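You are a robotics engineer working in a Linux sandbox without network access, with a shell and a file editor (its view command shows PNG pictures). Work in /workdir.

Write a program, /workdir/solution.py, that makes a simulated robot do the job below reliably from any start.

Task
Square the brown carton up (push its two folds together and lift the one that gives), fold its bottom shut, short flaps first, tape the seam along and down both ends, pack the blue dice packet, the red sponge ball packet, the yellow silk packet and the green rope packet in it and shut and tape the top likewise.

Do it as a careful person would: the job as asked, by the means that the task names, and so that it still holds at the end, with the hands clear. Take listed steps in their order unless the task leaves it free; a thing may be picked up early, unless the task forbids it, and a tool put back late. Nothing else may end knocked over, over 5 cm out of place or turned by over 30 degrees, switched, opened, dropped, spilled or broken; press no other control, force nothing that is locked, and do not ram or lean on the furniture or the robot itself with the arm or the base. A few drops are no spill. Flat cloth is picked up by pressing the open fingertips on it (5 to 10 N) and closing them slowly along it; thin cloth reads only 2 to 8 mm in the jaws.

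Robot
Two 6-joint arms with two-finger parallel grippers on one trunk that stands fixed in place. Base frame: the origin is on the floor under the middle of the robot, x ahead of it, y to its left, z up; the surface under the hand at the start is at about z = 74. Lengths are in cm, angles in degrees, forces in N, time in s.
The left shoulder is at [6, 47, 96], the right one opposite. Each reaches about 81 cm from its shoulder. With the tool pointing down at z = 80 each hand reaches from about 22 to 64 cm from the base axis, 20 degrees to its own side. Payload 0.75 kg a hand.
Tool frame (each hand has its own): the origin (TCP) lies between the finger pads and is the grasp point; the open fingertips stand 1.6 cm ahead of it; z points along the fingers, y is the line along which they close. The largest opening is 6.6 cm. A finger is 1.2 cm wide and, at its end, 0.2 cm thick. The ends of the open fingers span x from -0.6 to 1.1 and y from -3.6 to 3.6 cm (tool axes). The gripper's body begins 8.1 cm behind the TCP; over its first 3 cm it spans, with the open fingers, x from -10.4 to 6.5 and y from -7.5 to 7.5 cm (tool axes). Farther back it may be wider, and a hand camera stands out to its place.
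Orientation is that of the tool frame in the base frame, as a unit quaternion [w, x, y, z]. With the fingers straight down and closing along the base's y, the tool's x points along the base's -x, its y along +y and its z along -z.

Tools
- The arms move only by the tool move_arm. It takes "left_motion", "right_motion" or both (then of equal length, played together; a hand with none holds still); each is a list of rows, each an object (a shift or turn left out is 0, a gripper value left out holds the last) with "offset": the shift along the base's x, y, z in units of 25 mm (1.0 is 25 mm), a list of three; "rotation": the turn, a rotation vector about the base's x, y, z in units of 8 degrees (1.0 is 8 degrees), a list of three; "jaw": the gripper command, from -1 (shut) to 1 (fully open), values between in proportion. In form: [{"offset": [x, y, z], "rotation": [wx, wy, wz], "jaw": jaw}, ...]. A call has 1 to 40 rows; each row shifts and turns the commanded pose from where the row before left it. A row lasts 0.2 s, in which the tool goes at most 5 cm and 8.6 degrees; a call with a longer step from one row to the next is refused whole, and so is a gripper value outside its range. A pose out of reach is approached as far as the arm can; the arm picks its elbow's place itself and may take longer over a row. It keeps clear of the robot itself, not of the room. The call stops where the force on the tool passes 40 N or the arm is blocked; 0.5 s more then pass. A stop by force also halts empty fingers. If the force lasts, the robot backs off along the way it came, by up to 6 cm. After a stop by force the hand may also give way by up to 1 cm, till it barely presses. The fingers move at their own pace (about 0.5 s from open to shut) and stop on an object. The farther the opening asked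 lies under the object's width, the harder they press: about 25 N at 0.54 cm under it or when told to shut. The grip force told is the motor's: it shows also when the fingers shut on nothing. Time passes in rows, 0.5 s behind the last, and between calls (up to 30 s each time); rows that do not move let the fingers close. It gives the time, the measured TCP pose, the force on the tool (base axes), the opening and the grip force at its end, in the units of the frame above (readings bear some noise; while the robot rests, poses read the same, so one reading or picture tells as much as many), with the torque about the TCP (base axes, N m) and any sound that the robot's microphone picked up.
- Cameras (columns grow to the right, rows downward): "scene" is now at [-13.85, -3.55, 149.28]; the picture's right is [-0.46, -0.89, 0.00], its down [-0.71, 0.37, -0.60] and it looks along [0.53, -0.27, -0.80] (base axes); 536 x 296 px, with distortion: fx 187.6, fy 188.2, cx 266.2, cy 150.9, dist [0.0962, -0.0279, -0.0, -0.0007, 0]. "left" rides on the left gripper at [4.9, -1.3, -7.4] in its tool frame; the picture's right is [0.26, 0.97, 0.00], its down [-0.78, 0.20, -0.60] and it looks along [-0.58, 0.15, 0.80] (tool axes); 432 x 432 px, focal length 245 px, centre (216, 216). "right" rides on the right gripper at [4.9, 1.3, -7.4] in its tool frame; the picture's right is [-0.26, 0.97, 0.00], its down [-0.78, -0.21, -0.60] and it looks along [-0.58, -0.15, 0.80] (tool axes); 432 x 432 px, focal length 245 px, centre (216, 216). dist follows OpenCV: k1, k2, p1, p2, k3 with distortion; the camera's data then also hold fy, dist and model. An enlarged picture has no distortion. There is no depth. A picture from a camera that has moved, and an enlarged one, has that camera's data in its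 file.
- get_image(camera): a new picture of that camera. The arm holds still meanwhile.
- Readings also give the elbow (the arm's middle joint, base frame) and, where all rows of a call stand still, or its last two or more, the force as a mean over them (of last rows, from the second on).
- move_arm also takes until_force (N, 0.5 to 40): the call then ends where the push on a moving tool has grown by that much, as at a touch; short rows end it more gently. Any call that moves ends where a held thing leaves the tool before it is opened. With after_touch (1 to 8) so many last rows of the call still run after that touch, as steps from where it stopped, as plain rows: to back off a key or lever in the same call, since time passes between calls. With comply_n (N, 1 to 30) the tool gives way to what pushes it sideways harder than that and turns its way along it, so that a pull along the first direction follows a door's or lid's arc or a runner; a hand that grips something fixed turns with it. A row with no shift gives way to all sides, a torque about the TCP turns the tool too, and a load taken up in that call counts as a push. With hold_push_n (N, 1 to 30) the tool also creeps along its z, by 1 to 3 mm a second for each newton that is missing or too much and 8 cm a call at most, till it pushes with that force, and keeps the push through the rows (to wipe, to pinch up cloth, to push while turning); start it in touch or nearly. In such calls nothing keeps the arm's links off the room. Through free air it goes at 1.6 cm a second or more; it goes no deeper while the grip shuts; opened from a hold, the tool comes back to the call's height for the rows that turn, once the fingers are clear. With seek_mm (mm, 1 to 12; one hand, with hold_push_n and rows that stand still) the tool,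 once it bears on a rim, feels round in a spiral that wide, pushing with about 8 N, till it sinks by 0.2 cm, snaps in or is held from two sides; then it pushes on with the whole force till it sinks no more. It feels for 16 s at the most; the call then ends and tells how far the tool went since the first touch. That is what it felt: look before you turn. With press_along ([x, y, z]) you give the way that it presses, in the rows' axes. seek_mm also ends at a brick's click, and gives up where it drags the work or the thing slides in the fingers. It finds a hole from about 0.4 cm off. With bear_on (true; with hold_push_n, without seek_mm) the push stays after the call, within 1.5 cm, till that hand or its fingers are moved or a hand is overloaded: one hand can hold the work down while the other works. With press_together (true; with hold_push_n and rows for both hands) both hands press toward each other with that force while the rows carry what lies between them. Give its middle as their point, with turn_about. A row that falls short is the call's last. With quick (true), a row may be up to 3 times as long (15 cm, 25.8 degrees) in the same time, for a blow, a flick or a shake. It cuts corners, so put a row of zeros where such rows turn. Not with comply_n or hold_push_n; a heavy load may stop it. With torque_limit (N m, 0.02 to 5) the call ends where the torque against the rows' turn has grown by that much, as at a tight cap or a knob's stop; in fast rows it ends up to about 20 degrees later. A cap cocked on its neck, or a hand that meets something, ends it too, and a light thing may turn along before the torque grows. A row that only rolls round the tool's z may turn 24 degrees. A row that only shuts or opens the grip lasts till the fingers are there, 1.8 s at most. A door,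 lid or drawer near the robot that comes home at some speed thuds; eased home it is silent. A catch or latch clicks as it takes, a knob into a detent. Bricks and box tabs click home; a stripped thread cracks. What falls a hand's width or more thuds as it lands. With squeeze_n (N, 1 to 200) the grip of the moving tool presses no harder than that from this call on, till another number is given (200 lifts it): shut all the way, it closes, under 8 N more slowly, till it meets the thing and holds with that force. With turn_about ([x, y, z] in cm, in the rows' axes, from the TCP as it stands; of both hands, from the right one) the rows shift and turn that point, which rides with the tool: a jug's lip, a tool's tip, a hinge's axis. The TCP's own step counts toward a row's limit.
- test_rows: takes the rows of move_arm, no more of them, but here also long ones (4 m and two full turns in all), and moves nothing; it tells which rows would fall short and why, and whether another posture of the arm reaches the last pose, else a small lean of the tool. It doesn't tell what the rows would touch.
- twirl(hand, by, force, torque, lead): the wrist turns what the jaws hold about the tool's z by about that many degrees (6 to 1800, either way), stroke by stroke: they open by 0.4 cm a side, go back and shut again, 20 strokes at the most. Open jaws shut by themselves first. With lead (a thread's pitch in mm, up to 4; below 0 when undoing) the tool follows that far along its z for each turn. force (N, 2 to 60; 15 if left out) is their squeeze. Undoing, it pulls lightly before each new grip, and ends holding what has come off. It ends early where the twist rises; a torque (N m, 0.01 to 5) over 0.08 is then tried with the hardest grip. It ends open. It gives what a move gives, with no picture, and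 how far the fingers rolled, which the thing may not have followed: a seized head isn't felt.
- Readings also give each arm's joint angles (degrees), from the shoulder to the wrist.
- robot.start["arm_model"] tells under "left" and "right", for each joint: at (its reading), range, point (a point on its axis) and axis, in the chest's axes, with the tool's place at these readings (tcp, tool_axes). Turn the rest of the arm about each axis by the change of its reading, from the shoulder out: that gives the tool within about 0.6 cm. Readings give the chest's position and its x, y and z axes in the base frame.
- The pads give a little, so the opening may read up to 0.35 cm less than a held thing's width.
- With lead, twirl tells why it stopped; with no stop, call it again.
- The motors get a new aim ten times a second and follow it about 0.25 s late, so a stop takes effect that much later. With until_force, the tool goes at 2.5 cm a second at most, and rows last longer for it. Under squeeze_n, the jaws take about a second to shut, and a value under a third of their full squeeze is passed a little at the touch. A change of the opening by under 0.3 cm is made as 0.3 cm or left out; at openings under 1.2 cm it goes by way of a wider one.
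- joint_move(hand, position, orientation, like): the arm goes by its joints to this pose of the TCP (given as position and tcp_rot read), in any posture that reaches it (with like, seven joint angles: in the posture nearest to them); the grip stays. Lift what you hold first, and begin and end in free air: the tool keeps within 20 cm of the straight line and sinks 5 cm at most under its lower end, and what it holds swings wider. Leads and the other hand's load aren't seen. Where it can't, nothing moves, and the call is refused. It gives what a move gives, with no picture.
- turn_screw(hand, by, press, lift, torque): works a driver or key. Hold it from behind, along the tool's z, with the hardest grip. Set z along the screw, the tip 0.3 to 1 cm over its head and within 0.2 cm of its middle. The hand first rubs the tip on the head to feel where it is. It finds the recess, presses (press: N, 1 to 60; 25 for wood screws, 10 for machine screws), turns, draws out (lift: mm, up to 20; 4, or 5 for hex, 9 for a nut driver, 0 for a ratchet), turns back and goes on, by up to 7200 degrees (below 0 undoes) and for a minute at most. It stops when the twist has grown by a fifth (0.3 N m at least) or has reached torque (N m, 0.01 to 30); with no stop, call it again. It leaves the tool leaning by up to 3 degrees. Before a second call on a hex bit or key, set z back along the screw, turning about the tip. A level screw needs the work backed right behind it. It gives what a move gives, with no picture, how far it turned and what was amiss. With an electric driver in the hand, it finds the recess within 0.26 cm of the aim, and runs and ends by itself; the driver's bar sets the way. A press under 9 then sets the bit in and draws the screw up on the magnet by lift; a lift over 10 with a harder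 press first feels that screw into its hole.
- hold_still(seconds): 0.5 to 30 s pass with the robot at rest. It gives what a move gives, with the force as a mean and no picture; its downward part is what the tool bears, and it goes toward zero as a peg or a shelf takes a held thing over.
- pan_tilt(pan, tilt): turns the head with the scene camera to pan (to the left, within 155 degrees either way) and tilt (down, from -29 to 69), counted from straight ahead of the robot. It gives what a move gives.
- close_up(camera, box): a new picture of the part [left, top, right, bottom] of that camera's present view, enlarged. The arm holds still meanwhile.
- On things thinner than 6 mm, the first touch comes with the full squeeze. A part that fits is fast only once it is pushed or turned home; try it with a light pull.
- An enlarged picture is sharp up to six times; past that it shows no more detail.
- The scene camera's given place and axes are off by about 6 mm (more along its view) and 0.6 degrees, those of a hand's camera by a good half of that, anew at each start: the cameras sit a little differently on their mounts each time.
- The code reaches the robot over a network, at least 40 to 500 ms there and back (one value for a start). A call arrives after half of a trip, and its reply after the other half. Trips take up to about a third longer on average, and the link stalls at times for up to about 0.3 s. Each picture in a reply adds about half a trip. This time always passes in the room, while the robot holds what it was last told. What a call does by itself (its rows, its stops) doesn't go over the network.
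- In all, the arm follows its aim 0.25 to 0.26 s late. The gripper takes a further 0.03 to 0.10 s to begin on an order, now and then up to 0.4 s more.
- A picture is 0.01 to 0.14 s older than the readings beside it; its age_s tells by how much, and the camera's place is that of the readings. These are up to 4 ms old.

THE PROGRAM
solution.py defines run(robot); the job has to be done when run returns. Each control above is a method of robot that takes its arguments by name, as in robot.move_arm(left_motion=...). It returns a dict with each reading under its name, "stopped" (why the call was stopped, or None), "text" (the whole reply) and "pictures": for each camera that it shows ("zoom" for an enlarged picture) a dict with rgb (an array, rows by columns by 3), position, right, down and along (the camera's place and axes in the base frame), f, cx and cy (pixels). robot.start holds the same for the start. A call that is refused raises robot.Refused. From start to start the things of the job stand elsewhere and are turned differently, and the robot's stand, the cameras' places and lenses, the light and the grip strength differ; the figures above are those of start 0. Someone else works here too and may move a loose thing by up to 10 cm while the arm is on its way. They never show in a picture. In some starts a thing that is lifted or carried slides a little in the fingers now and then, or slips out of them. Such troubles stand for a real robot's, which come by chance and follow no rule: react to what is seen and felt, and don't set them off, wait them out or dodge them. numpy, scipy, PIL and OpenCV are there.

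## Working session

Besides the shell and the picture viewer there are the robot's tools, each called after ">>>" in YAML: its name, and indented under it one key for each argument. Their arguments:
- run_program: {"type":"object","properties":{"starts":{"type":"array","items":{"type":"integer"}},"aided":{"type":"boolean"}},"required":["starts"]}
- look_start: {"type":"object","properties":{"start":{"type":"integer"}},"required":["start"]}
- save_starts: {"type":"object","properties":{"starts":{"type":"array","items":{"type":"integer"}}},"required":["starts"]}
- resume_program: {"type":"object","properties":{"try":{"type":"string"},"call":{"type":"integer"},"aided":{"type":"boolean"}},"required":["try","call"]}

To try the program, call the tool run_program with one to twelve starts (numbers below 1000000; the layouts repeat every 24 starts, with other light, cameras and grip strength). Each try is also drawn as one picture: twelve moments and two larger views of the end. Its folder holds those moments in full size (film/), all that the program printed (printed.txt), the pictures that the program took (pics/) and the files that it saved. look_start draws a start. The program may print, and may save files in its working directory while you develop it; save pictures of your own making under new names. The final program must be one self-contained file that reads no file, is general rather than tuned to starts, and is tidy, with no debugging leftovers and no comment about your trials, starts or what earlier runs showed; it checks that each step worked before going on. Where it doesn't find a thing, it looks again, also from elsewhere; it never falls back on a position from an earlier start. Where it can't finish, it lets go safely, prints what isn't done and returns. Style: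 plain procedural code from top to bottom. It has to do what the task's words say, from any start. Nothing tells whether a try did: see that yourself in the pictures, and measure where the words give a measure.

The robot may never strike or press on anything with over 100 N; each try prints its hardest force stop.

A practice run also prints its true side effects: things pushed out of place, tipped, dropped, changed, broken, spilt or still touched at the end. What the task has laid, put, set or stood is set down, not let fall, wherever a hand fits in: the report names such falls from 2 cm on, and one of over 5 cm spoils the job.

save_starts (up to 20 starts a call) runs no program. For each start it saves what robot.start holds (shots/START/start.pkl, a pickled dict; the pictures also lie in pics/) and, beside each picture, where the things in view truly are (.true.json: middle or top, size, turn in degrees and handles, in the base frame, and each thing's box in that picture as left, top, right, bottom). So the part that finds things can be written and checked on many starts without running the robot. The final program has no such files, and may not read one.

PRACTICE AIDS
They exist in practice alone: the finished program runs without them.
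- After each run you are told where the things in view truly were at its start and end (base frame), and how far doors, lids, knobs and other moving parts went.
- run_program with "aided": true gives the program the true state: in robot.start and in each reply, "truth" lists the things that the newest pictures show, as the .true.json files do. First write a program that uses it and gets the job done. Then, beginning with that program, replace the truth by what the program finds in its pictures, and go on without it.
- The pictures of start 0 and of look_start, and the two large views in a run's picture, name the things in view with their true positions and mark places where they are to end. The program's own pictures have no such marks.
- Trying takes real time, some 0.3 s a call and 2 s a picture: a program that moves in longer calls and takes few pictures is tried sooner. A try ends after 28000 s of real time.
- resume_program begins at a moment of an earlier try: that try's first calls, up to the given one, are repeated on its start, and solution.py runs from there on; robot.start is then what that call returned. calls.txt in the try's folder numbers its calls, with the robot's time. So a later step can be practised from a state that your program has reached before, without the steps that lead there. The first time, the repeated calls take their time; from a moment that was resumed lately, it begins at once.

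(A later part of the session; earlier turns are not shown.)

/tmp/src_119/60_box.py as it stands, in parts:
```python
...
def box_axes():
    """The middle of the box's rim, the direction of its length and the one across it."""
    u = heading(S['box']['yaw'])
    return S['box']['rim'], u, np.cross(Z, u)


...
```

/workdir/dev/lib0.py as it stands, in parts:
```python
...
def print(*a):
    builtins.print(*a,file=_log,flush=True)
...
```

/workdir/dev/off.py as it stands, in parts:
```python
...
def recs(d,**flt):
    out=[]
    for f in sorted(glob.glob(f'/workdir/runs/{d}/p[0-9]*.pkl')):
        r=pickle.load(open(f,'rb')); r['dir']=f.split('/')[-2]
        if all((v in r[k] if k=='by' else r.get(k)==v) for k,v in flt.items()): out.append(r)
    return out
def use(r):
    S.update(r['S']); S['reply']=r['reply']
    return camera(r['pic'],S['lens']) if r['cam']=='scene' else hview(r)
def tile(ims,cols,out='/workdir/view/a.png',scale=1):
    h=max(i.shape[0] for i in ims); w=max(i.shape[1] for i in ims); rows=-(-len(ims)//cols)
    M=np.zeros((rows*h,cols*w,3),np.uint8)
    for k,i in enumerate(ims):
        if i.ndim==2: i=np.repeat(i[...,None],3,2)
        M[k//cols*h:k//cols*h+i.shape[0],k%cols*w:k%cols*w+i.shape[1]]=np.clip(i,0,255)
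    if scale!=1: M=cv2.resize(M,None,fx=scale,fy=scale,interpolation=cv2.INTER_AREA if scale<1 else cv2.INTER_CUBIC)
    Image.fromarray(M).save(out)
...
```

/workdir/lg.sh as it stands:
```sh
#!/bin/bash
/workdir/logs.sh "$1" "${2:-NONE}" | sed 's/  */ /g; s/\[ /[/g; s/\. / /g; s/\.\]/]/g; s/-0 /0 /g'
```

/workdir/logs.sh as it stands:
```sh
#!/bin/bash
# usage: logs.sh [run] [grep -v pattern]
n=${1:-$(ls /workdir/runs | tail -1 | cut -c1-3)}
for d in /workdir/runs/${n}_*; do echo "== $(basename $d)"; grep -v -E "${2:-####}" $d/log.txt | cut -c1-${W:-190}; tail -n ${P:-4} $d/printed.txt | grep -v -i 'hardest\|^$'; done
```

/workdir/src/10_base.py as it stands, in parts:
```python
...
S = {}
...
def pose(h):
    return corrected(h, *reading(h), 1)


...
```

```bash
cd /workdir; ./lg.sh "" '] A ' | cut -c1-120
```

```text
== 120_start4
[465] box [39.8 -16.9 91.6] -10 fit 0.72 err [0.6 0.3] 0 skew -2/-1 [90 90 89 90] [90 97 91 91]
[467] gun [46.2 -50.9 76.9] 16 err [1.3 0.5] 0
[471] score 0.66
[471] gun near [45.7 -51 76.9] 16 err [0.8 0.4] 0
[476] gripped t=838.1 | l p[42.4 -14.7 93.8] e[0.4 -0.7 -0.7] a3.9 F[1.2 0.9 18.6] g6.58 | r p[36.2 -55.6 76.2] e[-0.2 -
[476] A bbf=91 btf=2 bw=89 fbf=91 ftf=0 lbf=101 ltf=0 lw=91 rbf=97 rtf=0 rw=91 [38.0, -24.8, 86.6] -10.0 90
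[483] seat [91.9 -0.6 -1.2 2.2] 110 true tilt 92 est 86.9
[483] cant [0] t=854.4 | l p[42.4 -14.7 93.8] e[0.3 -0.7 -0.7] a4.0 F[2 -3.6 19.3] g6.58 | r p[16.5 -35 114.7] e[0.2 -0.
[483] A bbf=91 btf=2 bw=89 fbf=90 ftf=0 lbf=101 ltf=0 lw=91 rbf=97 rtf=0 rw=91 [38.0, -24.8, 86.6] -10.0 90
[487] seat [91.6 -0.8 -1.5 2.7] 63 true tilt 88 est 88.5
[492] [14.8 -5.4] p0.0 e[14.8 -0.5 -6 ] T[14.3 0.2 -6 ] l-3 c0 y4 q98 g2.04 M-0.02 
[494] [12.6 -5.4] p-1.0 e[13.7 -0.7 -5.8] T[13.2 0.1 -5.9] l-3 c0 y5 q98 g2.04 M0.01 
[496] [12.6 -5.4] p-0.4 e[13.2 -0.5 -5.4] T[12.8 0.2 -5.5] l-3 c1 y4 q98 g2.04 M-0.15 
[498] [12.6 -5.4] p0.2 e[12.9 -0.4 -5.3] T[12.7 0.2 -5.4] l-2 c1 y5 q98 g2.04 M0.15 
[500] [12.6 -5.4] p0.8 e[12.3 -0.3 -5.2] T[12.6 0.2 -5.4] l-1 c1 y6 q98 g2.03 M0.28 
[502] [12.6 -5.4] p1.4 e[11.9 -0.1 -5.3] T[12.5 0.4 -5.6] l0 c0 y7 q99 g2.03 M0.57 
[504] [12.6 -5.4] p2.0 e[11.3 -0.4 -5.4] T[12.6 -0.1 -5.8] l2 c0 y6 q99 g2.04 M0.44 
[506] [12.6 -5.4] p2.6 e[10.6 0 -5.4] T[12.4 -0.1 -5.9] l3 c-1 y5 q99 g2.06 M0.47 
[508] [12.6 -5.4] p3.2 e[10.3 -0.1 -5.4] T[12.5 0 -6 ] l4 c-1 y7 q99 g2.03 M0.72 
[510] [12.6 -5.4] p3.8 e[9.9 0 -5.5] T[12.5 -0.2 -6.1] l5 c-1 y5 q99 g2.06 M0.87 
[512] [12.6 -4.6] p3.8 e[9.9 -0.1 -4.8] T[12.7 -0.2 -5.4] l6 c-2 y7 q102 g2.06 M1.09 
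[514] [12.6 -3.8] p3.7 e[9.7 -0.2 -3.8] T[12.6 -0.3 -4.4] l6 c-1 y5 q103 g2.08 M0.95 R
[516] [12.6 -3.1] p3.8 e[9.7 -0.2 -3 ] T[12.6 -0.1 -3.7] l6 c-1 y7 q105 g2.08 M0.97 R
[518] [12.6 -2.3] p3.8 e[9.5 -0.2 -2.3] T[12.6 0 -2.9] l7 c-1 y8 q107 g2.09 M0.99 
[520] [12.6 -1.5] p3.8 e[9.4 -0.2 -1.5] T[12.5 0.1 -2.1] l7 c-1 y8 q108 g2.10 M1.02 
[522] [12.6 -0.7] p3.8 e[9.5 -0.2 -0.6] T[12.6 0.1 -1.2] l7 c-1 y8 q110 g2.10 M1.03 R
[524] >> heard: snap
[530] laid t=924.0 | l p[42.4 -14.7 93.8] e[0.3 -0.8 -0.7] a4.1 F[-0.2 0.2 18.8] g6.58 | r p[36.3 -55.8 76.2] e[-0.1 -0.
[530] A bbf=91 btf=2 bw=89 fbf=90 ftf=0 lbf=101 ltf=0 lw=91 rbf=97 rtf=0 rw=91 [38.1, -24.8, 86.6] -10.0 90
[531] MOVED red tape gun [49.1 -51.6 78.9] [48.6, -51.2, 76.9] hand 14 ['let_gun_go', 'jaws', 'move', 'call']
[540] box [39.9 -16.8 91.6] -8 fit 0.82 err [0.6 0.4] 2 skew 0/-1 [90 90 89 90] [97 101 91 90]
[541] taped [98 91 83 87 88 83 81 82 75 81 83]
[541] is_taped (-1, False) True
[543] gun [49.9 -50.7 76.9] 11 err [1.3 0.5] 0
[543] #### ck flip t=942.5
```

```bash
cd /workdir; cat > /tmp/v.py <<'E'
exec(open('/workdir/dev/off.py').read())
R=recs('120_start4')
print(R[0]['T']['red tape gun'])
for r in R:
    if r['n'] in (492,500,516):
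        use(r); G=pose('right')[1]@S['grip'][1]; out=-box_axes()[1]; print(np.degrees(np.arcsin(G[:,2]@out)), S['offsets']['right'], r['reply']['right_joint angles'])
ims=[r['pic']['rgb'] for r in R if r['n'] in (467,471,483,487)]
tile(ims,2,scale=1.3)
E
python3 /tmp/v.py
```

```text
{'name': 'red tape gun', 'centre': [44.9, -51.4, 76.9], 'size': [30.7, 12.5, 5.8], 'yaw': 16.0, 'tilt': 0, 'foot_top_z': [74.0, 79.8], 'handles': [[36.5, -55.7, 76.9]]}
-4.117137750855949 [ 0.28 -0.36 -0.46  1.21 -0.95 -1.94] [65.1, -2.5, 0.0, 85.2, -1.2, 98.1, -8.8]
-3.3608768610885895 [ 0.28 -0.36 -0.46  1.21 -0.95 -1.94] [60.3, -2.3, 0.0, 83.5, -0.4, 98.5, -14.1]
-4.050241407833196 [ 0.28 -0.36 -0.46  1.21 -0.95 -1.94] [55.2, 2.3, 0.0, 73.6, 0.7, 104.9, -18.2]
```

View /workdir/view/a.png

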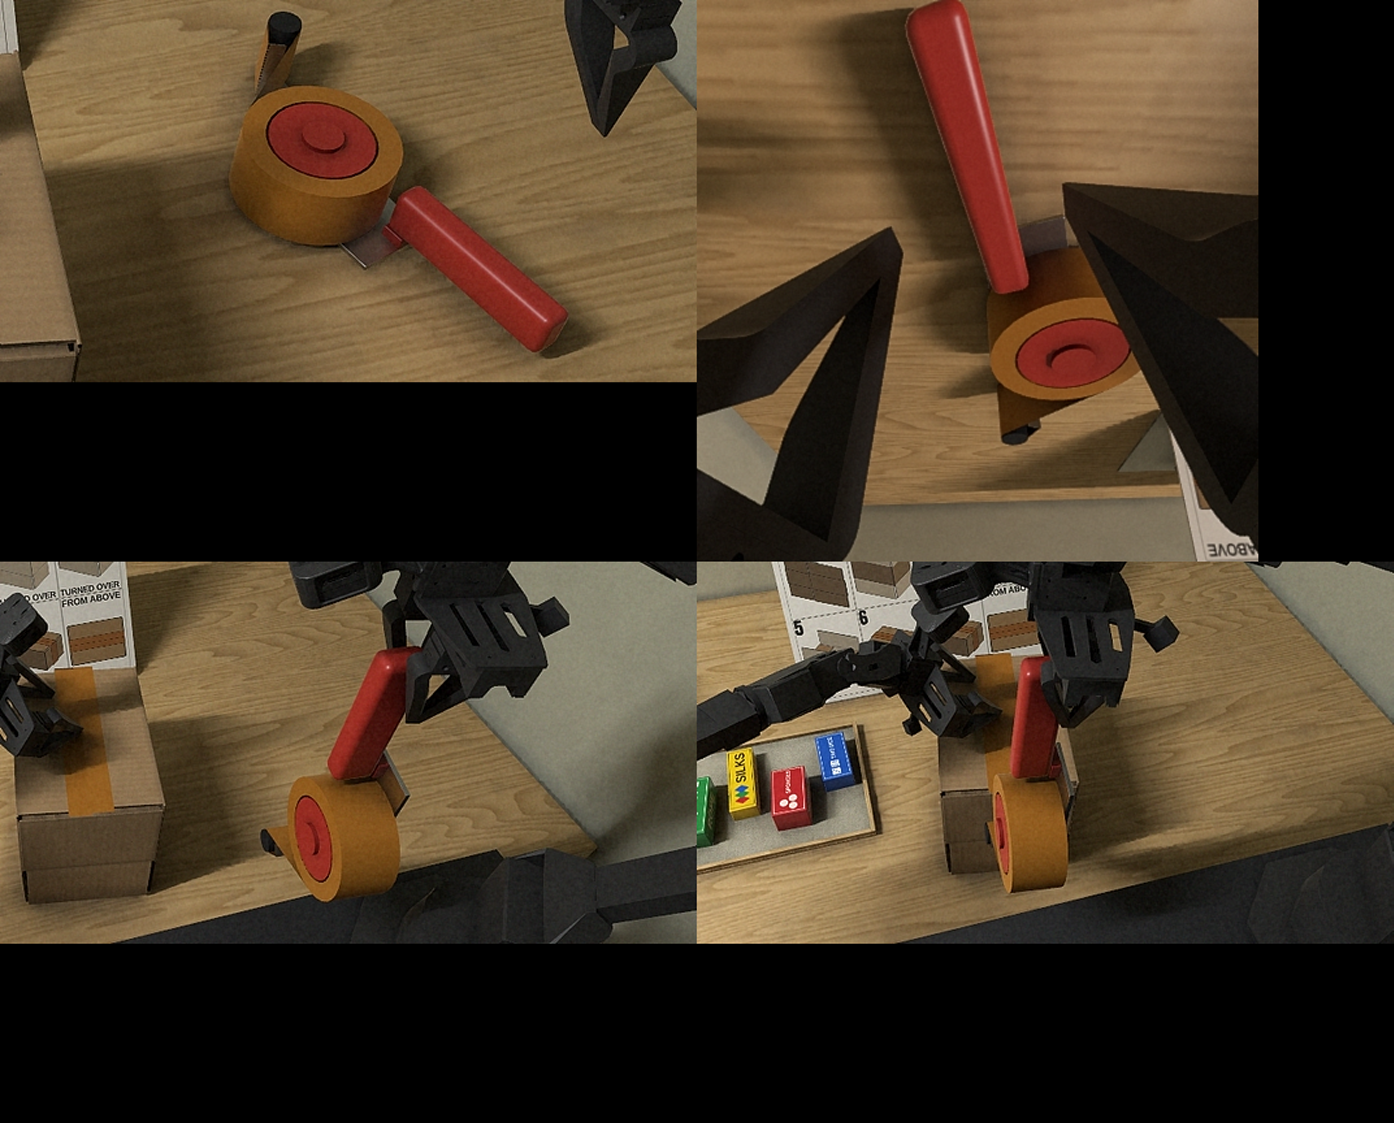

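```bash
cd /workdir && wc -l src/*.py && cat src/10_base.py
```

```text
  366 src/10_base.py
  181 src/20_see.py
  129 src/25_seebox.py
  111 src/30_calibrate.py
  216 src/50_flat.py
  303 src/60_box.py
  268 src/70_tape.py
  159 src/80_pack.py
   11 src/90_run.py
 1744 total
from contextlib import suppress

import cv2
import numpy as np
from scipy import ndimage
from scipy.optimize import least_squares
from scipy.spatial.transform import Rotation

# Lengths are in cm and angles in degrees, in the base frame.
TABLE = 74.0
HANDS = ('left', 'right')
SIDE = {'left': 1, 'right': -1}
Z = np.array([0.0, 0.0, 1.0])
FLAT = np.array([1.0, 1.0, 0.0])
TIPS = np.array([0.35, 0.0, 1.6])

# What is known about this run: readings, aims, calibration and where things are.
S = {}


class Trouble(Exception):
    """A step that did not work and that trying again did not mend."""


# ---------------------------------------------------------------- geometry

def vec(*a):
    return np.array(a, float)


def sind(a):
    return np.sin(np.radians(a))


def cosd(a):
    return np.cos(np.radians(a))


def norm(v):
    return float(np.linalg.norm(v))


def unit(v):
    return np.asarray(v, float) / norm(v)


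def wrap(a, period=360, middle=0):
    return (a - middle + period / 2) % period - period / 2 + middle


def heading(a):
    return vec(cosd(a), sind(a), 0)


def bearing(v):
    return float(np.degrees(np.arctan2(v[1], v[0])))


def level(p, z):
    return vec(p[0], p[1], z)


def turned(v):
    """The matrix of a rotation vector."""
    return Rotation.from_rotvec(np.radians(v)).as_matrix()


def rot(axis, a):
    return turned(unit(axis) * a)


def rotvec(R):
    return np.degrees(Rotation.from_matrix(R).as_rotvec())


def tilted(d, tilt, roll=0):
    """Tool axes with the fingers leaning from straight down toward the level direction d."""
    y = np.cross(Z, d)
    z = d * sind(tilt) - Z * cosd(tilt)
    return np.column_stack([np.cross(y, z), y, z]) @ rot(Z, roll)


def pointing(z, x):
    """Tool axes with the fingers along z and the tool's x as near to x as can be."""
    x = unit(x - z * (x @ z))
    return np.column_stack([x, np.cross(z, x), z])


def finger_back(s):
    """The point s cm up the fingers' edge on the side of the camera's mount, in tool axes."""
    return vec(-0.14 - 0.35 * s, 0, 1.6 - 0.94 * s)


def finger_front(s):
    """The same on the side of the hand's camera."""
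    return vec(0.85 + 0.19 * s, 0, 1.6 - 0.98 * s)


def tool_at(place, R, point=TIPS):
    """The pose that puts a point of the tool, by default the fingertips, at a place."""
    return place - R @ np.asarray(point, float), R


# ---------------------------------------------------------------- the arms

def shoulder(h):
    return vec(6, 47 * SIDE[h], 96)


def forward(h, q):
    """The tool's pose at six joint angles."""
    y = vec(0, 1, 0)
    upper = turned(Z * q[0]) @ turned(y * q[1])
    fore = upper @ turned(y * q[2])
    R = fore @ turned(Z * q[3]) @ turned(y * q[4]) @ turned(Z * q[5])
    return shoulder(h) + upper @ vec(5.96, 0, 30) + fore[:, 2] * 30 + R[:, 2] * 19.97, R


def stretch(h, p, R):
    """How far the wrist lies from the shoulder; the arm is straight at about 60."""
    return norm(p - R[:, 2] * 19.97 - shoulder(h))


def inverse(h, p, R):
    """The joint angles for a pose, with the wrist bent the way it is now."""
    w = p - R[:, 2] * 19.97 - shoulder(h)
    upper, fore, crook = np.hypot(5.96, 30), 30.0, np.arctan2(5.96, 30)
    d = min(norm(w), upper + fore - 1e-6)
    q0 = np.arctan2(w[1], w[0])
    q1 = np.arctan2(np.hypot(w[0], w[1]), w[2]) - crook
    q1 -= np.arccos((upper ** 2 + d * d - fore ** 2) / (2 * upper * d))
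    q2 = np.arccos((d * d - upper ** 2 - fore ** 2) / (2 * upper * fore)) + crook
    M = Rotation.from_euler('ZY', [q0, q1 + q2]).as_matrix().T @ R
    q = np.degrees([q0, q1, q2, np.arctan2(M[1, 2], M[0, 2]),
                    np.arccos(np.clip(M[2, 2], -1, 1)), np.arctan2(M[2, 1], -M[2, 0])])
    if S['reply'][h + '_joint angles'][5] < 0:
        q[3:] = wrap(q[3] + 180), -q[4], wrap(q[5] + 180)
    return q


def corrected(h, p, R, sign):
    """Takes a pose as read to the true one (sign 1) or back (sign -1)."""
    q = inverse(h, p, R)
    p0, R0 = forward(h, q)
    p1, R1 = forward(h, q + sign * S['offsets'][h])
    return p + p1 - p0, R1 @ R0.T @ R


def strain(h, p, R):
    """Above 0 where a pose comes close to the end of the arm's reach or of a joint."""
    q, d = inverse(h, p, R), stretch(h, p, R)
    return max(d - 57, 25 - d, (q[1] - 64) / 2.5, (abs(q[3]) - 160) / 3, (q[4] - 115) / 3, (abs(q[5]) - 165) / 3)


def easiest(h, options, poses):
    """The first option whose poses lie well within a hand's reach, or else the one nearest to that."""
    return min(options, key=lambda option: max(0, *[strain(h, *w[:2]) for w in poses(option)]))


def in_reach(h, p, R):
    out = p - R[:, 2] * 19.97 - shoulder(h)
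    return p - unit(out) * max(0, norm(out) - 59.5), R


def call(name, **args):
    reply = getattr(S['robot'], name)(**args)
    if 'left_position' in reply:
        S['reply'] = reply
    return reply


def reading(h):
    w, x, y, z = S['reply'][h + '_tcp_rot']
    return np.array(S['reply'][h + '_position'], float), Rotation.from_quat([x, y, z, w]).as_matrix()


def pose(h):
    return corrected(h, *reading(h), 1)


def aim(h):
    return corrected(h, *S['aim'][h], 1)


def gap(h):
    return S['reply'][h + '_finger_gap']


def force(h):
    return vec(*S['reply'][h + '_wrist_force'])


def heard(sound):
    return any(line.startswith('heard') and sound in line for line in S['reply']['text'].splitlines())


def move(left=None, right=None, step=3.0, turn=7.0, still=0, **options):
    """Runs each hand through its waypoints (place, axes[, opening]). False if it was stopped."""
    ways = {h: [w] if isinstance(w, tuple) else list(w) for h, w in zip(HANDS, (left, right)) if w}
    rows = {h: [] for h in ways}
    at = {h: S['aim'][h] for h in ways}
    for k in range(max(map(len, ways.values()))):
        points = {h: w[min(k, len(w) - 1)] for h, w in ways.items()}
        to = {h: in_reach(h, *corrected(h, w[0], w[1], -1)) for h, w in points.items()}
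        legs = {h: (to[h][0] - at[h][0], rotvec(to[h][1] @ at[h][1].T)) for h in ways}
        n = int(np.ceil(max(max(norm(d) / step, norm(w) / turn, 0.5) for d, w in legs.values())))
        for h, (d, w) in legs.items():
            row = {'offset': (d / n / 2.5).tolist(), 'rotation': (w / n / 8).tolist()}
            if len(points[h]) > 2:
                row['jaw'] = float(np.clip(points[h][2] / 3.3 - 1, -1, 1))
            rows[h] += [row] * n
        at = to
    rows = {h: r + [{'offset': [0, 0, 0]}] * still for h, r in rows.items()}
    for first in range(0, len(rows[next(iter(rows))]), 40):
        reply = call('move_arm', **{h + '_motion': r[first:first + 40] for h, r in rows.items()}, **options)
        short = [h for h in ways if reply['stopped'] or h + ' hand out of reach' in reply['text']]
        if short:
            break
    for h in ways:
        S['aim'][h] = reading(h) if h in short else at[h]
    if 'hold_push_n' in options:
        S['crept'] |= set(ways)
    return not short


def shift(left=None, right=None, **options):
    shifts = {h: d for h, d in zip(HANDS, (left, right)) if d is not None}
    return move(**{h: (aim(h)[0] + d, aim(h)[1]) for h, d in shifts.items()}, **options)


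def jaws(h, opening, still=3, **options):
    return move(**{h: aim(h) + (opening,)}, still=still, **options)


def between(h, a, b, t):
    """The pose part of the way from a to b, with the wrist's roll kept inside its range."""
    p = a[0] + (b[0] - a[0]) * t
    axis = np.cross(a[1][:, 2], b[1][:, 2])
    angle = np.degrees(np.arctan2(norm(axis), a[1][:, 2] @ b[1][:, 2]))
    R = rot(axis, angle * t) @ a[1] if angle > 0.01 else a[1]
    roll = inverse(h, *a[:2])[5] * (1 - t) + inverse(h, *b[:2])[5] * t
    return p, R @ rot(Z, roll - inverse(h, p, R)[5])


def travel(left=None, right=None, step=4.0, turn=8.0, **options):
    """Like move, for long ways through free air."""
    ways = {}
    for h, way in zip(HANDS, (left, right)):
        if way:
            ways[h], a = [], aim(h)
            for b in [way] if isinstance(way, tuple) else way:
                ways[h] += [between(h, a, b, t) + b[2:] for t in np.linspace(0, 1, 7)[1:]]
                a = b
    return move(**ways, step=step, turn=turn, **options)


def follow(left=None, right=None, point=(0, 0, 0), mask=1, gain=0.7, cap=4.0, lagging=False, **options):
    """Takes waypoints one call at a time, and adds to each what a point of the tool has lagged so far."""
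    ways = {h: w for h, w in zip(HANDS, (left, right)) if w}
    lag = {h: (aim(h)[0] - pose(h)[0]) * lagging for h in ways}
    for points in zip(*ways.values()):
        if not move(**{h: (w[0] + lag[h],) + w[1:] for h, w in zip(ways, points)}, **options):
            return False
        for h, w in zip(ways, points):
            p, R = pose(h)
            lag[h] = lag[h] + gain * mask * (w[0] - p + (w[1] - R) @ point)
            lag[h] *= min(1, cap / max(norm(lag[h]), 1e-6))
    return True


def come_down(height=4.0, point=(0, 0, 0), **goals):
    """Lowers hands onto their poses from above, all in one direction so that friction stays the same."""
    ways = {h: [(g[0] + Z * height * k,) + g[1:] for k in (1, 0.5, 0.15, 0)] for h, g in goals.items()}
    return follow(**ways, point=point, gain=0.8, step=1.2, still=1)


def raised(goal, height):
    return (goal[0] + Z * height,) + goal[1:]


def relax(*hands):
    """Takes the push out of hands that bear on something."""
    move(**{h: pose(h) for h in hands}, step=1)


def bear_down(h, push):
    """Has a hand that rests on something press it down, and keep pressing while the other one works."""
    move(**{h: aim(h)}, hold_push_n=push, press_along=[0, 0, -1], bear_on=True, still=20)


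def let_up(h):
    shift(**{h: Z * 7}, step=1)
    reset_aim(h)


def touch_down(h, depth, push):
    """Lowers a hand till it meets something. Friction can stop it early, so it has to stop twice in one place."""
    goal, last = raised(aim(h), -depth), None
    for _ in range(7):
        if move(**{h: goal}, step=0.4, until_force=push):
            return False
        if last is not None and norm(pose(h)[0] - last) < 0.15:
            break
        last = pose(h)[0]
    return True


def parked(h):
    return vec(27, 50 * SIDE[h], 104), tilted(heading(0), 0), 6.6


def reset_aim(h):
    """Sets a hand's aim anew in free air, as pressing with a set force shifts it by an unknown way."""
    if h in S['crept']:
        p, R = S['aim'][h]
        x, y, z, w = Rotation.from_matrix(R).as_quat().tolist()
        with suppress(S['robot'].Refused):
            call('joint_move', hand=h, position=p.tolist(), orientation=[w, x, y, z],
                 like=list(S['reply'][h + '_joint angles']))
            S['crept'].remove(h)


def park(*hands):
    """Takes empty hands up and out of the camera's view."""
    up = {h: Z * (103 - pose(h)[0][2]) for h in hands if pose(h)[0][2] < 100}
    if up:
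        shift(**up)
    if hands:
        travel(**{h: parked(h) for h in hands})
    for h in hands:
        reset_aim(h)


# ---------------------------------------------------------------- the cameras

def camera(picture, error):
    """A scene picture's camera with its error of place and turn taken out."""
    axes = np.column_stack([picture['right'], picture['down'], picture['along']])
    return dict(picture, place=picture['position'] + error[:3], axes=turned(error[3:]) @ axes)


def project(cam, points):
    d = (np.asarray(points, float) - cam['place']) @ cam['axes']
    xy = d[..., :2] / d[..., 2:]
    if 'dist' in cam:
        r2 = (xy ** 2).sum(-1, keepdims=True)
        xy = xy * (1 + cam['dist'][0] * r2 + cam['dist'][1] * r2 ** 2)
    return xy * vec(cam['f'], cam.get('fy', cam['f'])) + vec(cam['cx'], cam['cy'])


def look_at(place, half):
    """An enlarged scene picture that shows about half cm above and below a place."""
    cam = camera(S['scene'], S['lens'])
    rows, columns = cam['rgb'].shape[:2]
    r = half * cam['f'] / norm(place - cam['place']) * vec(columns / rows, 1)
    middle = np.clip(project(cam, place), r, vec(columns, rows) - r)
    box = [int(round(v)) for v in (*(middle - r), *(middle + r))]
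    return camera(call('close_up', camera='scene', box=box)['pictures']['zoom'], S['lens'])


def hand_view(h):
    """A picture from a hand's camera, placed by where that hand truly is."""
    picture = call('get_image', camera=h)['pictures'][h]
    (p, R), (q, Q) = reading(h), pose(h)
    axes = np.column_stack([picture['right'], picture['down'], picture['along']])
    return dict(picture, place=q + Q @ R.T @ (picture['position'] - p), axes=Q @ R.T @ axes)
```

```bash
cd /workdir && cat src/70_tape.py
```

```text
# ---------------------------------------------------------------- taping

# For a strip that starts at the far end (1) or the near one (-1): how far from the gun's middle the jaws take the
# handle, the hand's roll on it, and how far the lifted gun then swivels. For the far end the handle comes to bear on
# the hand; for the near one it has to swing clear of it, or the wrist could not get there.
GUN_GRIPS = {1: (5.4, 180, 44), -1: (10.2, 0, 82)}

# Tries at a strip: how far to the left of the seam, how far down the end, and the torque that presses the roller on.
STRIPS = ((-0.4, 5.4, 1.0), (-0.9, 6.0, 1.3), (0.3, 5.0, 0.8), (-0.4, 6.3, 1.1))


class Dropped(Trouble):
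    """The tape gun has left the jaws."""


def gun_in_hand(swivel, slide=0.0, depth=0.0, twist=0.0):
    """The roller's middle and the gun's axes in the right tool's frame."""
    back, roll, _ = GUN_GRIPS[S['end']]
    G = rot(Z, roll - 180) @ rot(vec(0, 1, 0), -swivel) @ rot(Z, twist) @ np.diag([1.0, -1.0, -1.0])
    return G @ (GUN_ROLLER - vec(slide - back, -1.8, depth - 0.7)), G


def measure_gun():
    """Finds how the gun sits in the jaws, from its red handle and its orange tape."""
    p, R = pose('right')
    cam = look_at(p + R @ S['grip'][0] * 0.3, 17)
    maps = colours(cam['rgb'])
    clear = 1 - maps['robot']
    red, orange = (2 * maps['red'] - 1) * clear, (2 * np.maximum(maps['orange'], maps['red']) - 1) * clear
    area = (cam['f'] / norm(p - cam['place'])) ** 2
    loose = vec(20, 1, 1, 1.2)

    def score(x):
        roller, G = gun_in_hand(*x)
        handle, *tape = (p + (roller + (solid - GUN_ROLLER) @ G.T) @ R.T for solid in (GUN_HANDLE, GUN_ROLL, GUN_TAPE))
        fit = (silhouette(cam, [handle]) * red).sum() + (silhouette(cam, tape) * orange).sum()
        return fit / area - 0.5 * norm((x - S['seat']) / loose) ** 2

    first = max((S['seat'] + vec(a, 0, 0, 0) for a in range(-25, 26, 2)), key=score)
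    S['seat'], best = climb(score, first, vec(2, 0.7, 0.5, 1.5))
    S['grip'] = gun_in_hand(*S['seat'])
    return best


def hanging(lined_up):
    """The right hand's pose beside the box, with the gun hanging turned for its strip or as it was picked up."""
    p = vec(38, S['box']['rim'][1] - 31, 105)
    roll = -85 if lined_up else GUN_GRIPS[S['end']][1] - 20
    return p, tilted(heading(bearing(p - shoulder('right'))), 0, roll)


def gun_grip(place, yaw):
    back, roll, _ = GUN_GRIPS[S['end']]
    return place + rot(Z, yaw) @ vec(-back, -1.8, -0.7), tilted(heading(yaw), 5, roll)


def holds_gun():
    return 1.4 < gap('right') < 3


def take_gun():
    """Takes the tape gun by its handle and lets it swivel down as it is lifted."""
    for _ in range(4):
        place, yaw = insist('the tape gun', find_gun)
        if max(strain('right', *gun_grip(place, yaw)), abs(wrap(yaw - S['gun rest'][1])) - 20) > 0:
            slide_gun(*S['gun rest'])
            place, yaw = S['gun']
        grip = gun_grip(place, yaw)
        travel(right=raised(grip, 14) + (5.3,))
        follow(right=[raised(grip, z) for z in (11, 9)], step=1.2, still=1)
        S['gun'] = gun_near(place, yaw) or (place, yaw)
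        come_down(5, right=gun_grip(*S['gun']))
        jaws('right', 0, 6)
        DBG('gripped', at=grip[0])
        if holds_gun() and gun_lies_at(place, yaw):
            S['busy'].add('right')
            S['seat'] = vec(GUN_GRIPS[S['end']][2], 0, 0, 0)
            S['grip'] = gun_in_hand(*S['seat'])
            shift(right=Z * 8, step=1, still=3)
            shift(right=Z * 18, step=2, still=3)
            travel(right=hanging(False), step=2, turn=5)
            return
        let_gun_go()
    raise Trouble('I cannot take the tape gun')


def let_gun_go():
    jaws('right', 5.6)
    relax('right')
    shift(right=Z * 12, step=2)
    park('right')
    S['busy'].discard('right')


def put_gun_back():
    """Sets the gun's head down first and draws the handle down after it."""
    p, R = gun_grip(*S['gun'])
    length = GUN_GRIPS[S['end']][0] + 14.4 - S['seat'][1]
    travel(right=hanging(False))
    way = [(p + heading(S['gun'][1]) * length * (1 - cosd(a)) + Z * (length * sind(a) + 0.5), R)
           for a in np.linspace(min(90, S['seat'][0] + 10), 9, 7)]
    travel(right=raised(way[0], 2), step=2, turn=5)
    move(right=way + [(p + Z * 1.5, R)], step=1, still=2)
    move(right=(p, R), step=0.3, until_force=12)
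    DBG('laid', at=p)
    let_gun_go()


def roller():
    p, R = pose('right')
    return p + R @ S['grip'][0]


def roller_at(place, lean, cant=0.0):
    """The right hand's pose for a place of the roller.

    That is counted from the middle of the rim: toward the end where the strip starts, to the left and up.
    The handle leans the way that the strip runs, and cants to the right. Pressing on a wall cocks it in
    the jaws, which the hand makes up for there.
    """
    rim, u, w = box_axes()
    out, (roller, G) = u * S['end'], S['grip']
    gun = rot(u, cant) @ rot(-w * S['end'], lean) @ np.column_stack([-Z, out, -w * S['end']])
    gun = gun @ rot(vec(1, 0, 0), 4 if place[2] < 0.5 else 0)
    return tool_at(rim + np.column_stack([out, w, Z]) @ place, gun @ G.T, roller)


def roll_along(way, lean, cant=0.0, push=0.0, **options):
    """Leads the roller through some places, with the hand's lag made up for.

    The push aims beyond the wall. In that direction the soft wrist is left to give way, which presses the roller on.
    """
    _, u, w = box_axes()
    for place in way:
        if not holds_gun():
            raise Dropped('the tape gun slipped out of the jaws')
        p, R = roller_at(vec(*place) - vec(push, 0, 0), lean, cant)
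        goal = p + R @ S['grip'][0]
        move(right=tool_at(goal + S['lag'], turned(S['twist']) @ R, S['grip'][0]), step=0.6, turn=2.5, **options)
        miss, askew = goal - roller(), rotvec(R @ pose('right')[1].T)
        if push:
            miss = u * (u @ (p - pose('right')[0])) + w * (w @ miss) / 2 + Z * miss[2]
            askew -= w * (w @ askew)
        S['lag'] = np.clip(S['lag'] + 0.6 * miss * (FLAT if 'hold_push_n' in options else 1), -4, 4)
        S['twist'] = np.clip(S['twist'] + 0.6 * askew, -12, 12)
        DBG_ROLL(vec(*place), lean, push)


def roll_up_end(aside, depth, torque):
    """Starts a strip well down an end of the box and rolls it up to the rim. Gives the lean, cant and push there."""
    lean = 3 if upright() else -1 if S['end'] > 0 else -3
    height = S['end'] - 1

    def load():
        return -S['end'] * box_axes()[2] @ S['reply']['right_torque']

    S.update(lag=np.zeros(3), twist=np.zeros(3))
    travel(right=hanging(True))
    travel(right=roller_at(vec(15.5, -18, height + 2), lean, 8), step=2, turn=5)
    measure_gun()
    cant = next((k for k in range(10) if stretch('right', *roller_at(vec(12.6, 0, -1), lean, k)) < 58
                 and inverse('right', *roller_at(vec(12.6, 0, -1), lean, k))[4] < 119), 10)
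    DBG('cant', cant)
    move(right=roller_at(vec(15.5, aside, height), lean, cant + 3), step=2, still=2)
    roll_along([(15.5, aside, height)] * 2, lean, cant + 2)
    measure_gun()
    roll_along([(14.8, aside, z) for z in (height - 1, -3.5, 1 - depth, -depth)], lean, cant)
    for push in np.arange(-1, 5.7, 0.6):
        roll_along([(12.6, aside, -depth)], lean, cant, push, still=2)
        if load() > torque - 0.15:
            break
    for z in np.linspace(-depth, -0.7, 7)[1:]:
        roll_along([(12.6, aside, z)], lean, cant, push, still=2)
        push = np.clip(push + np.clip(torque - load(), -0.4, 0.4), 0.3, 6)
    return lean, cant, push


def roll_along_seam(aside, lean, cant, push):
    """Goes on from the far end over the rim and along the seam. The left hand makes way for it halfway."""
    press = {'hold_push_n': 6, 'press_along': [0, 0, -1]}
    roll_along([(12.6, aside, 0)], lean + 3, cant, push / 2)
    S['lag'] *= vec(0.5, 0.5, 1)
    roll_along([(12.4, aside, 1.5)], 7, cant)
    roll_along([(11.6, aside, 3)], 11, cant / 2)
    roll_along([(10.8, aside, 4)], 15)
    measure_gun()

    # The roller may slip off while it presses the tape on the rim, so it is set down once more behind that.
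    roll_along([(10.6, aside, z) for z in (3.3, 2.3)], 15)
    roll_along([(10.6, aside, 1.6)], 15, still=9, **press)
    roll_along([(10.6, aside, 5), (9, aside, 4.5), (9, aside, 3.3), (9, aside, 2.3)], 15)
    roll_along([(9, aside, 1.6)], 15, still=9, **press)
    roll_along([(x, aside, 1.6) for x in (8, 6.8, 5.2)], 15, **press)
    let_up('left')
    hold_top(0, 5.5, 0, 10)
    measure_gun()
    top = roller()[2]
    for x in (3.2, 1.3, -0.6, -2.5, -4.4, -6.3, -8.2, -9.4, -10.3):
        roll_along([(x, aside, 1.6)], 15, **press)
        if roller()[2] < top - 0.6:
            break
    S['box']['strip'] = True


def lay_strip(end, seam, aside, depth, torque):
    """Tapes one end of the box, and the seam after it if asked. Taking the gun aside snaps the tape off."""
    S['end'] = end
    if 'left' not in S['busy']:
        hold_top(*((-4.5, 0, 6.6, 18) if end > 0 else (2, 2.5, 6.6, 17)))
    see_box()
    _, u, w = box_axes()
    take_gun()
    try:
        lean, cant, push = roll_up_end(aside, depth, torque)
        if seam:
            roll_along_seam(aside, lean, cant, push)
            shift(right=Z * 10, step=1)
        else:
            shift(right=u * end * (push + 3) - Z * 0.5, step=1)
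        shift(right=-w * 18, step=1.5)
        travel(right=hanging(True), step=2, turn=5)
        reset_aim('right')
        put_gun_back()
    except Dropped:
        let_gun_go()
    leave_top()
    see_box()


def shows_tape(cam, first, last, plain):
    """Whether a picture shows tape from one point of the box to another, going by the card on both sides."""
    maps, w = colours(cam['rgb']), box_axes()[2]
    line = np.linspace(first, last, int(norm(last - first) * 3))
    left, *lane, right = (sample(maps['r'] - maps['b'], project(cam, line + w * k)) for k in (4.8, 1, -1, -4.8))
    log('   taped', np.round(100 * (np.mean(lane, 0) - np.minimum(left, right))).astype(int)[::max(1, len(line) // 14)])
    return (np.mean(lane, 0) - np.minimum(left, right)).min() > plain


def is_taped(end, seam):
    """Looks at the seam or at an end. On the upright box the tape there has to meet the bottom's."""
    rim, u, w = box_axes()
    tail = [rim + u * end * 11.4 - Z * depth for depth in (1, 6 if upright() else 4.7)]
    if seam:
        return shows_tape(look_at(rim - u * 3, 14), rim + u * 10.2 + Z * 0.2, rim - u * 10.2 + Z * 0.2, 0.3)
    if end < 0:
        return shows_tape(look_at(rim - u * 3, 14), *tail, 0.3)
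    R = pointing(w * cosd(35) - Z * sind(35), u)
    travel(right=[(rim + u * 15.5 - w * k + Z * z, R) for k, z in ((15, 12), (7, 2))], still=2)
    cam = hand_view('right')
    shift(right=Z * 10 - w * 8)
    park('right')
    return shows_tape(cam, *tail, 0.11)


def tape_seam():
    """Tapes the flaps that the left hand holds down.

    The jaws can only press the roller on an end with the gun hanging, so each end gets a strip that starts there.
    """
    for end, seam in ((1, True), (1, False), (-1, False)):
        tries = list(STRIPS)
        while 'left' in S['busy'] or not is_taped(end, seam):
            if not tries:
                raise Trouble('the tape does not stick all the way')
            lay_strip(end, seam, *tries.pop(0))
    S['box']['taped'] = True
```

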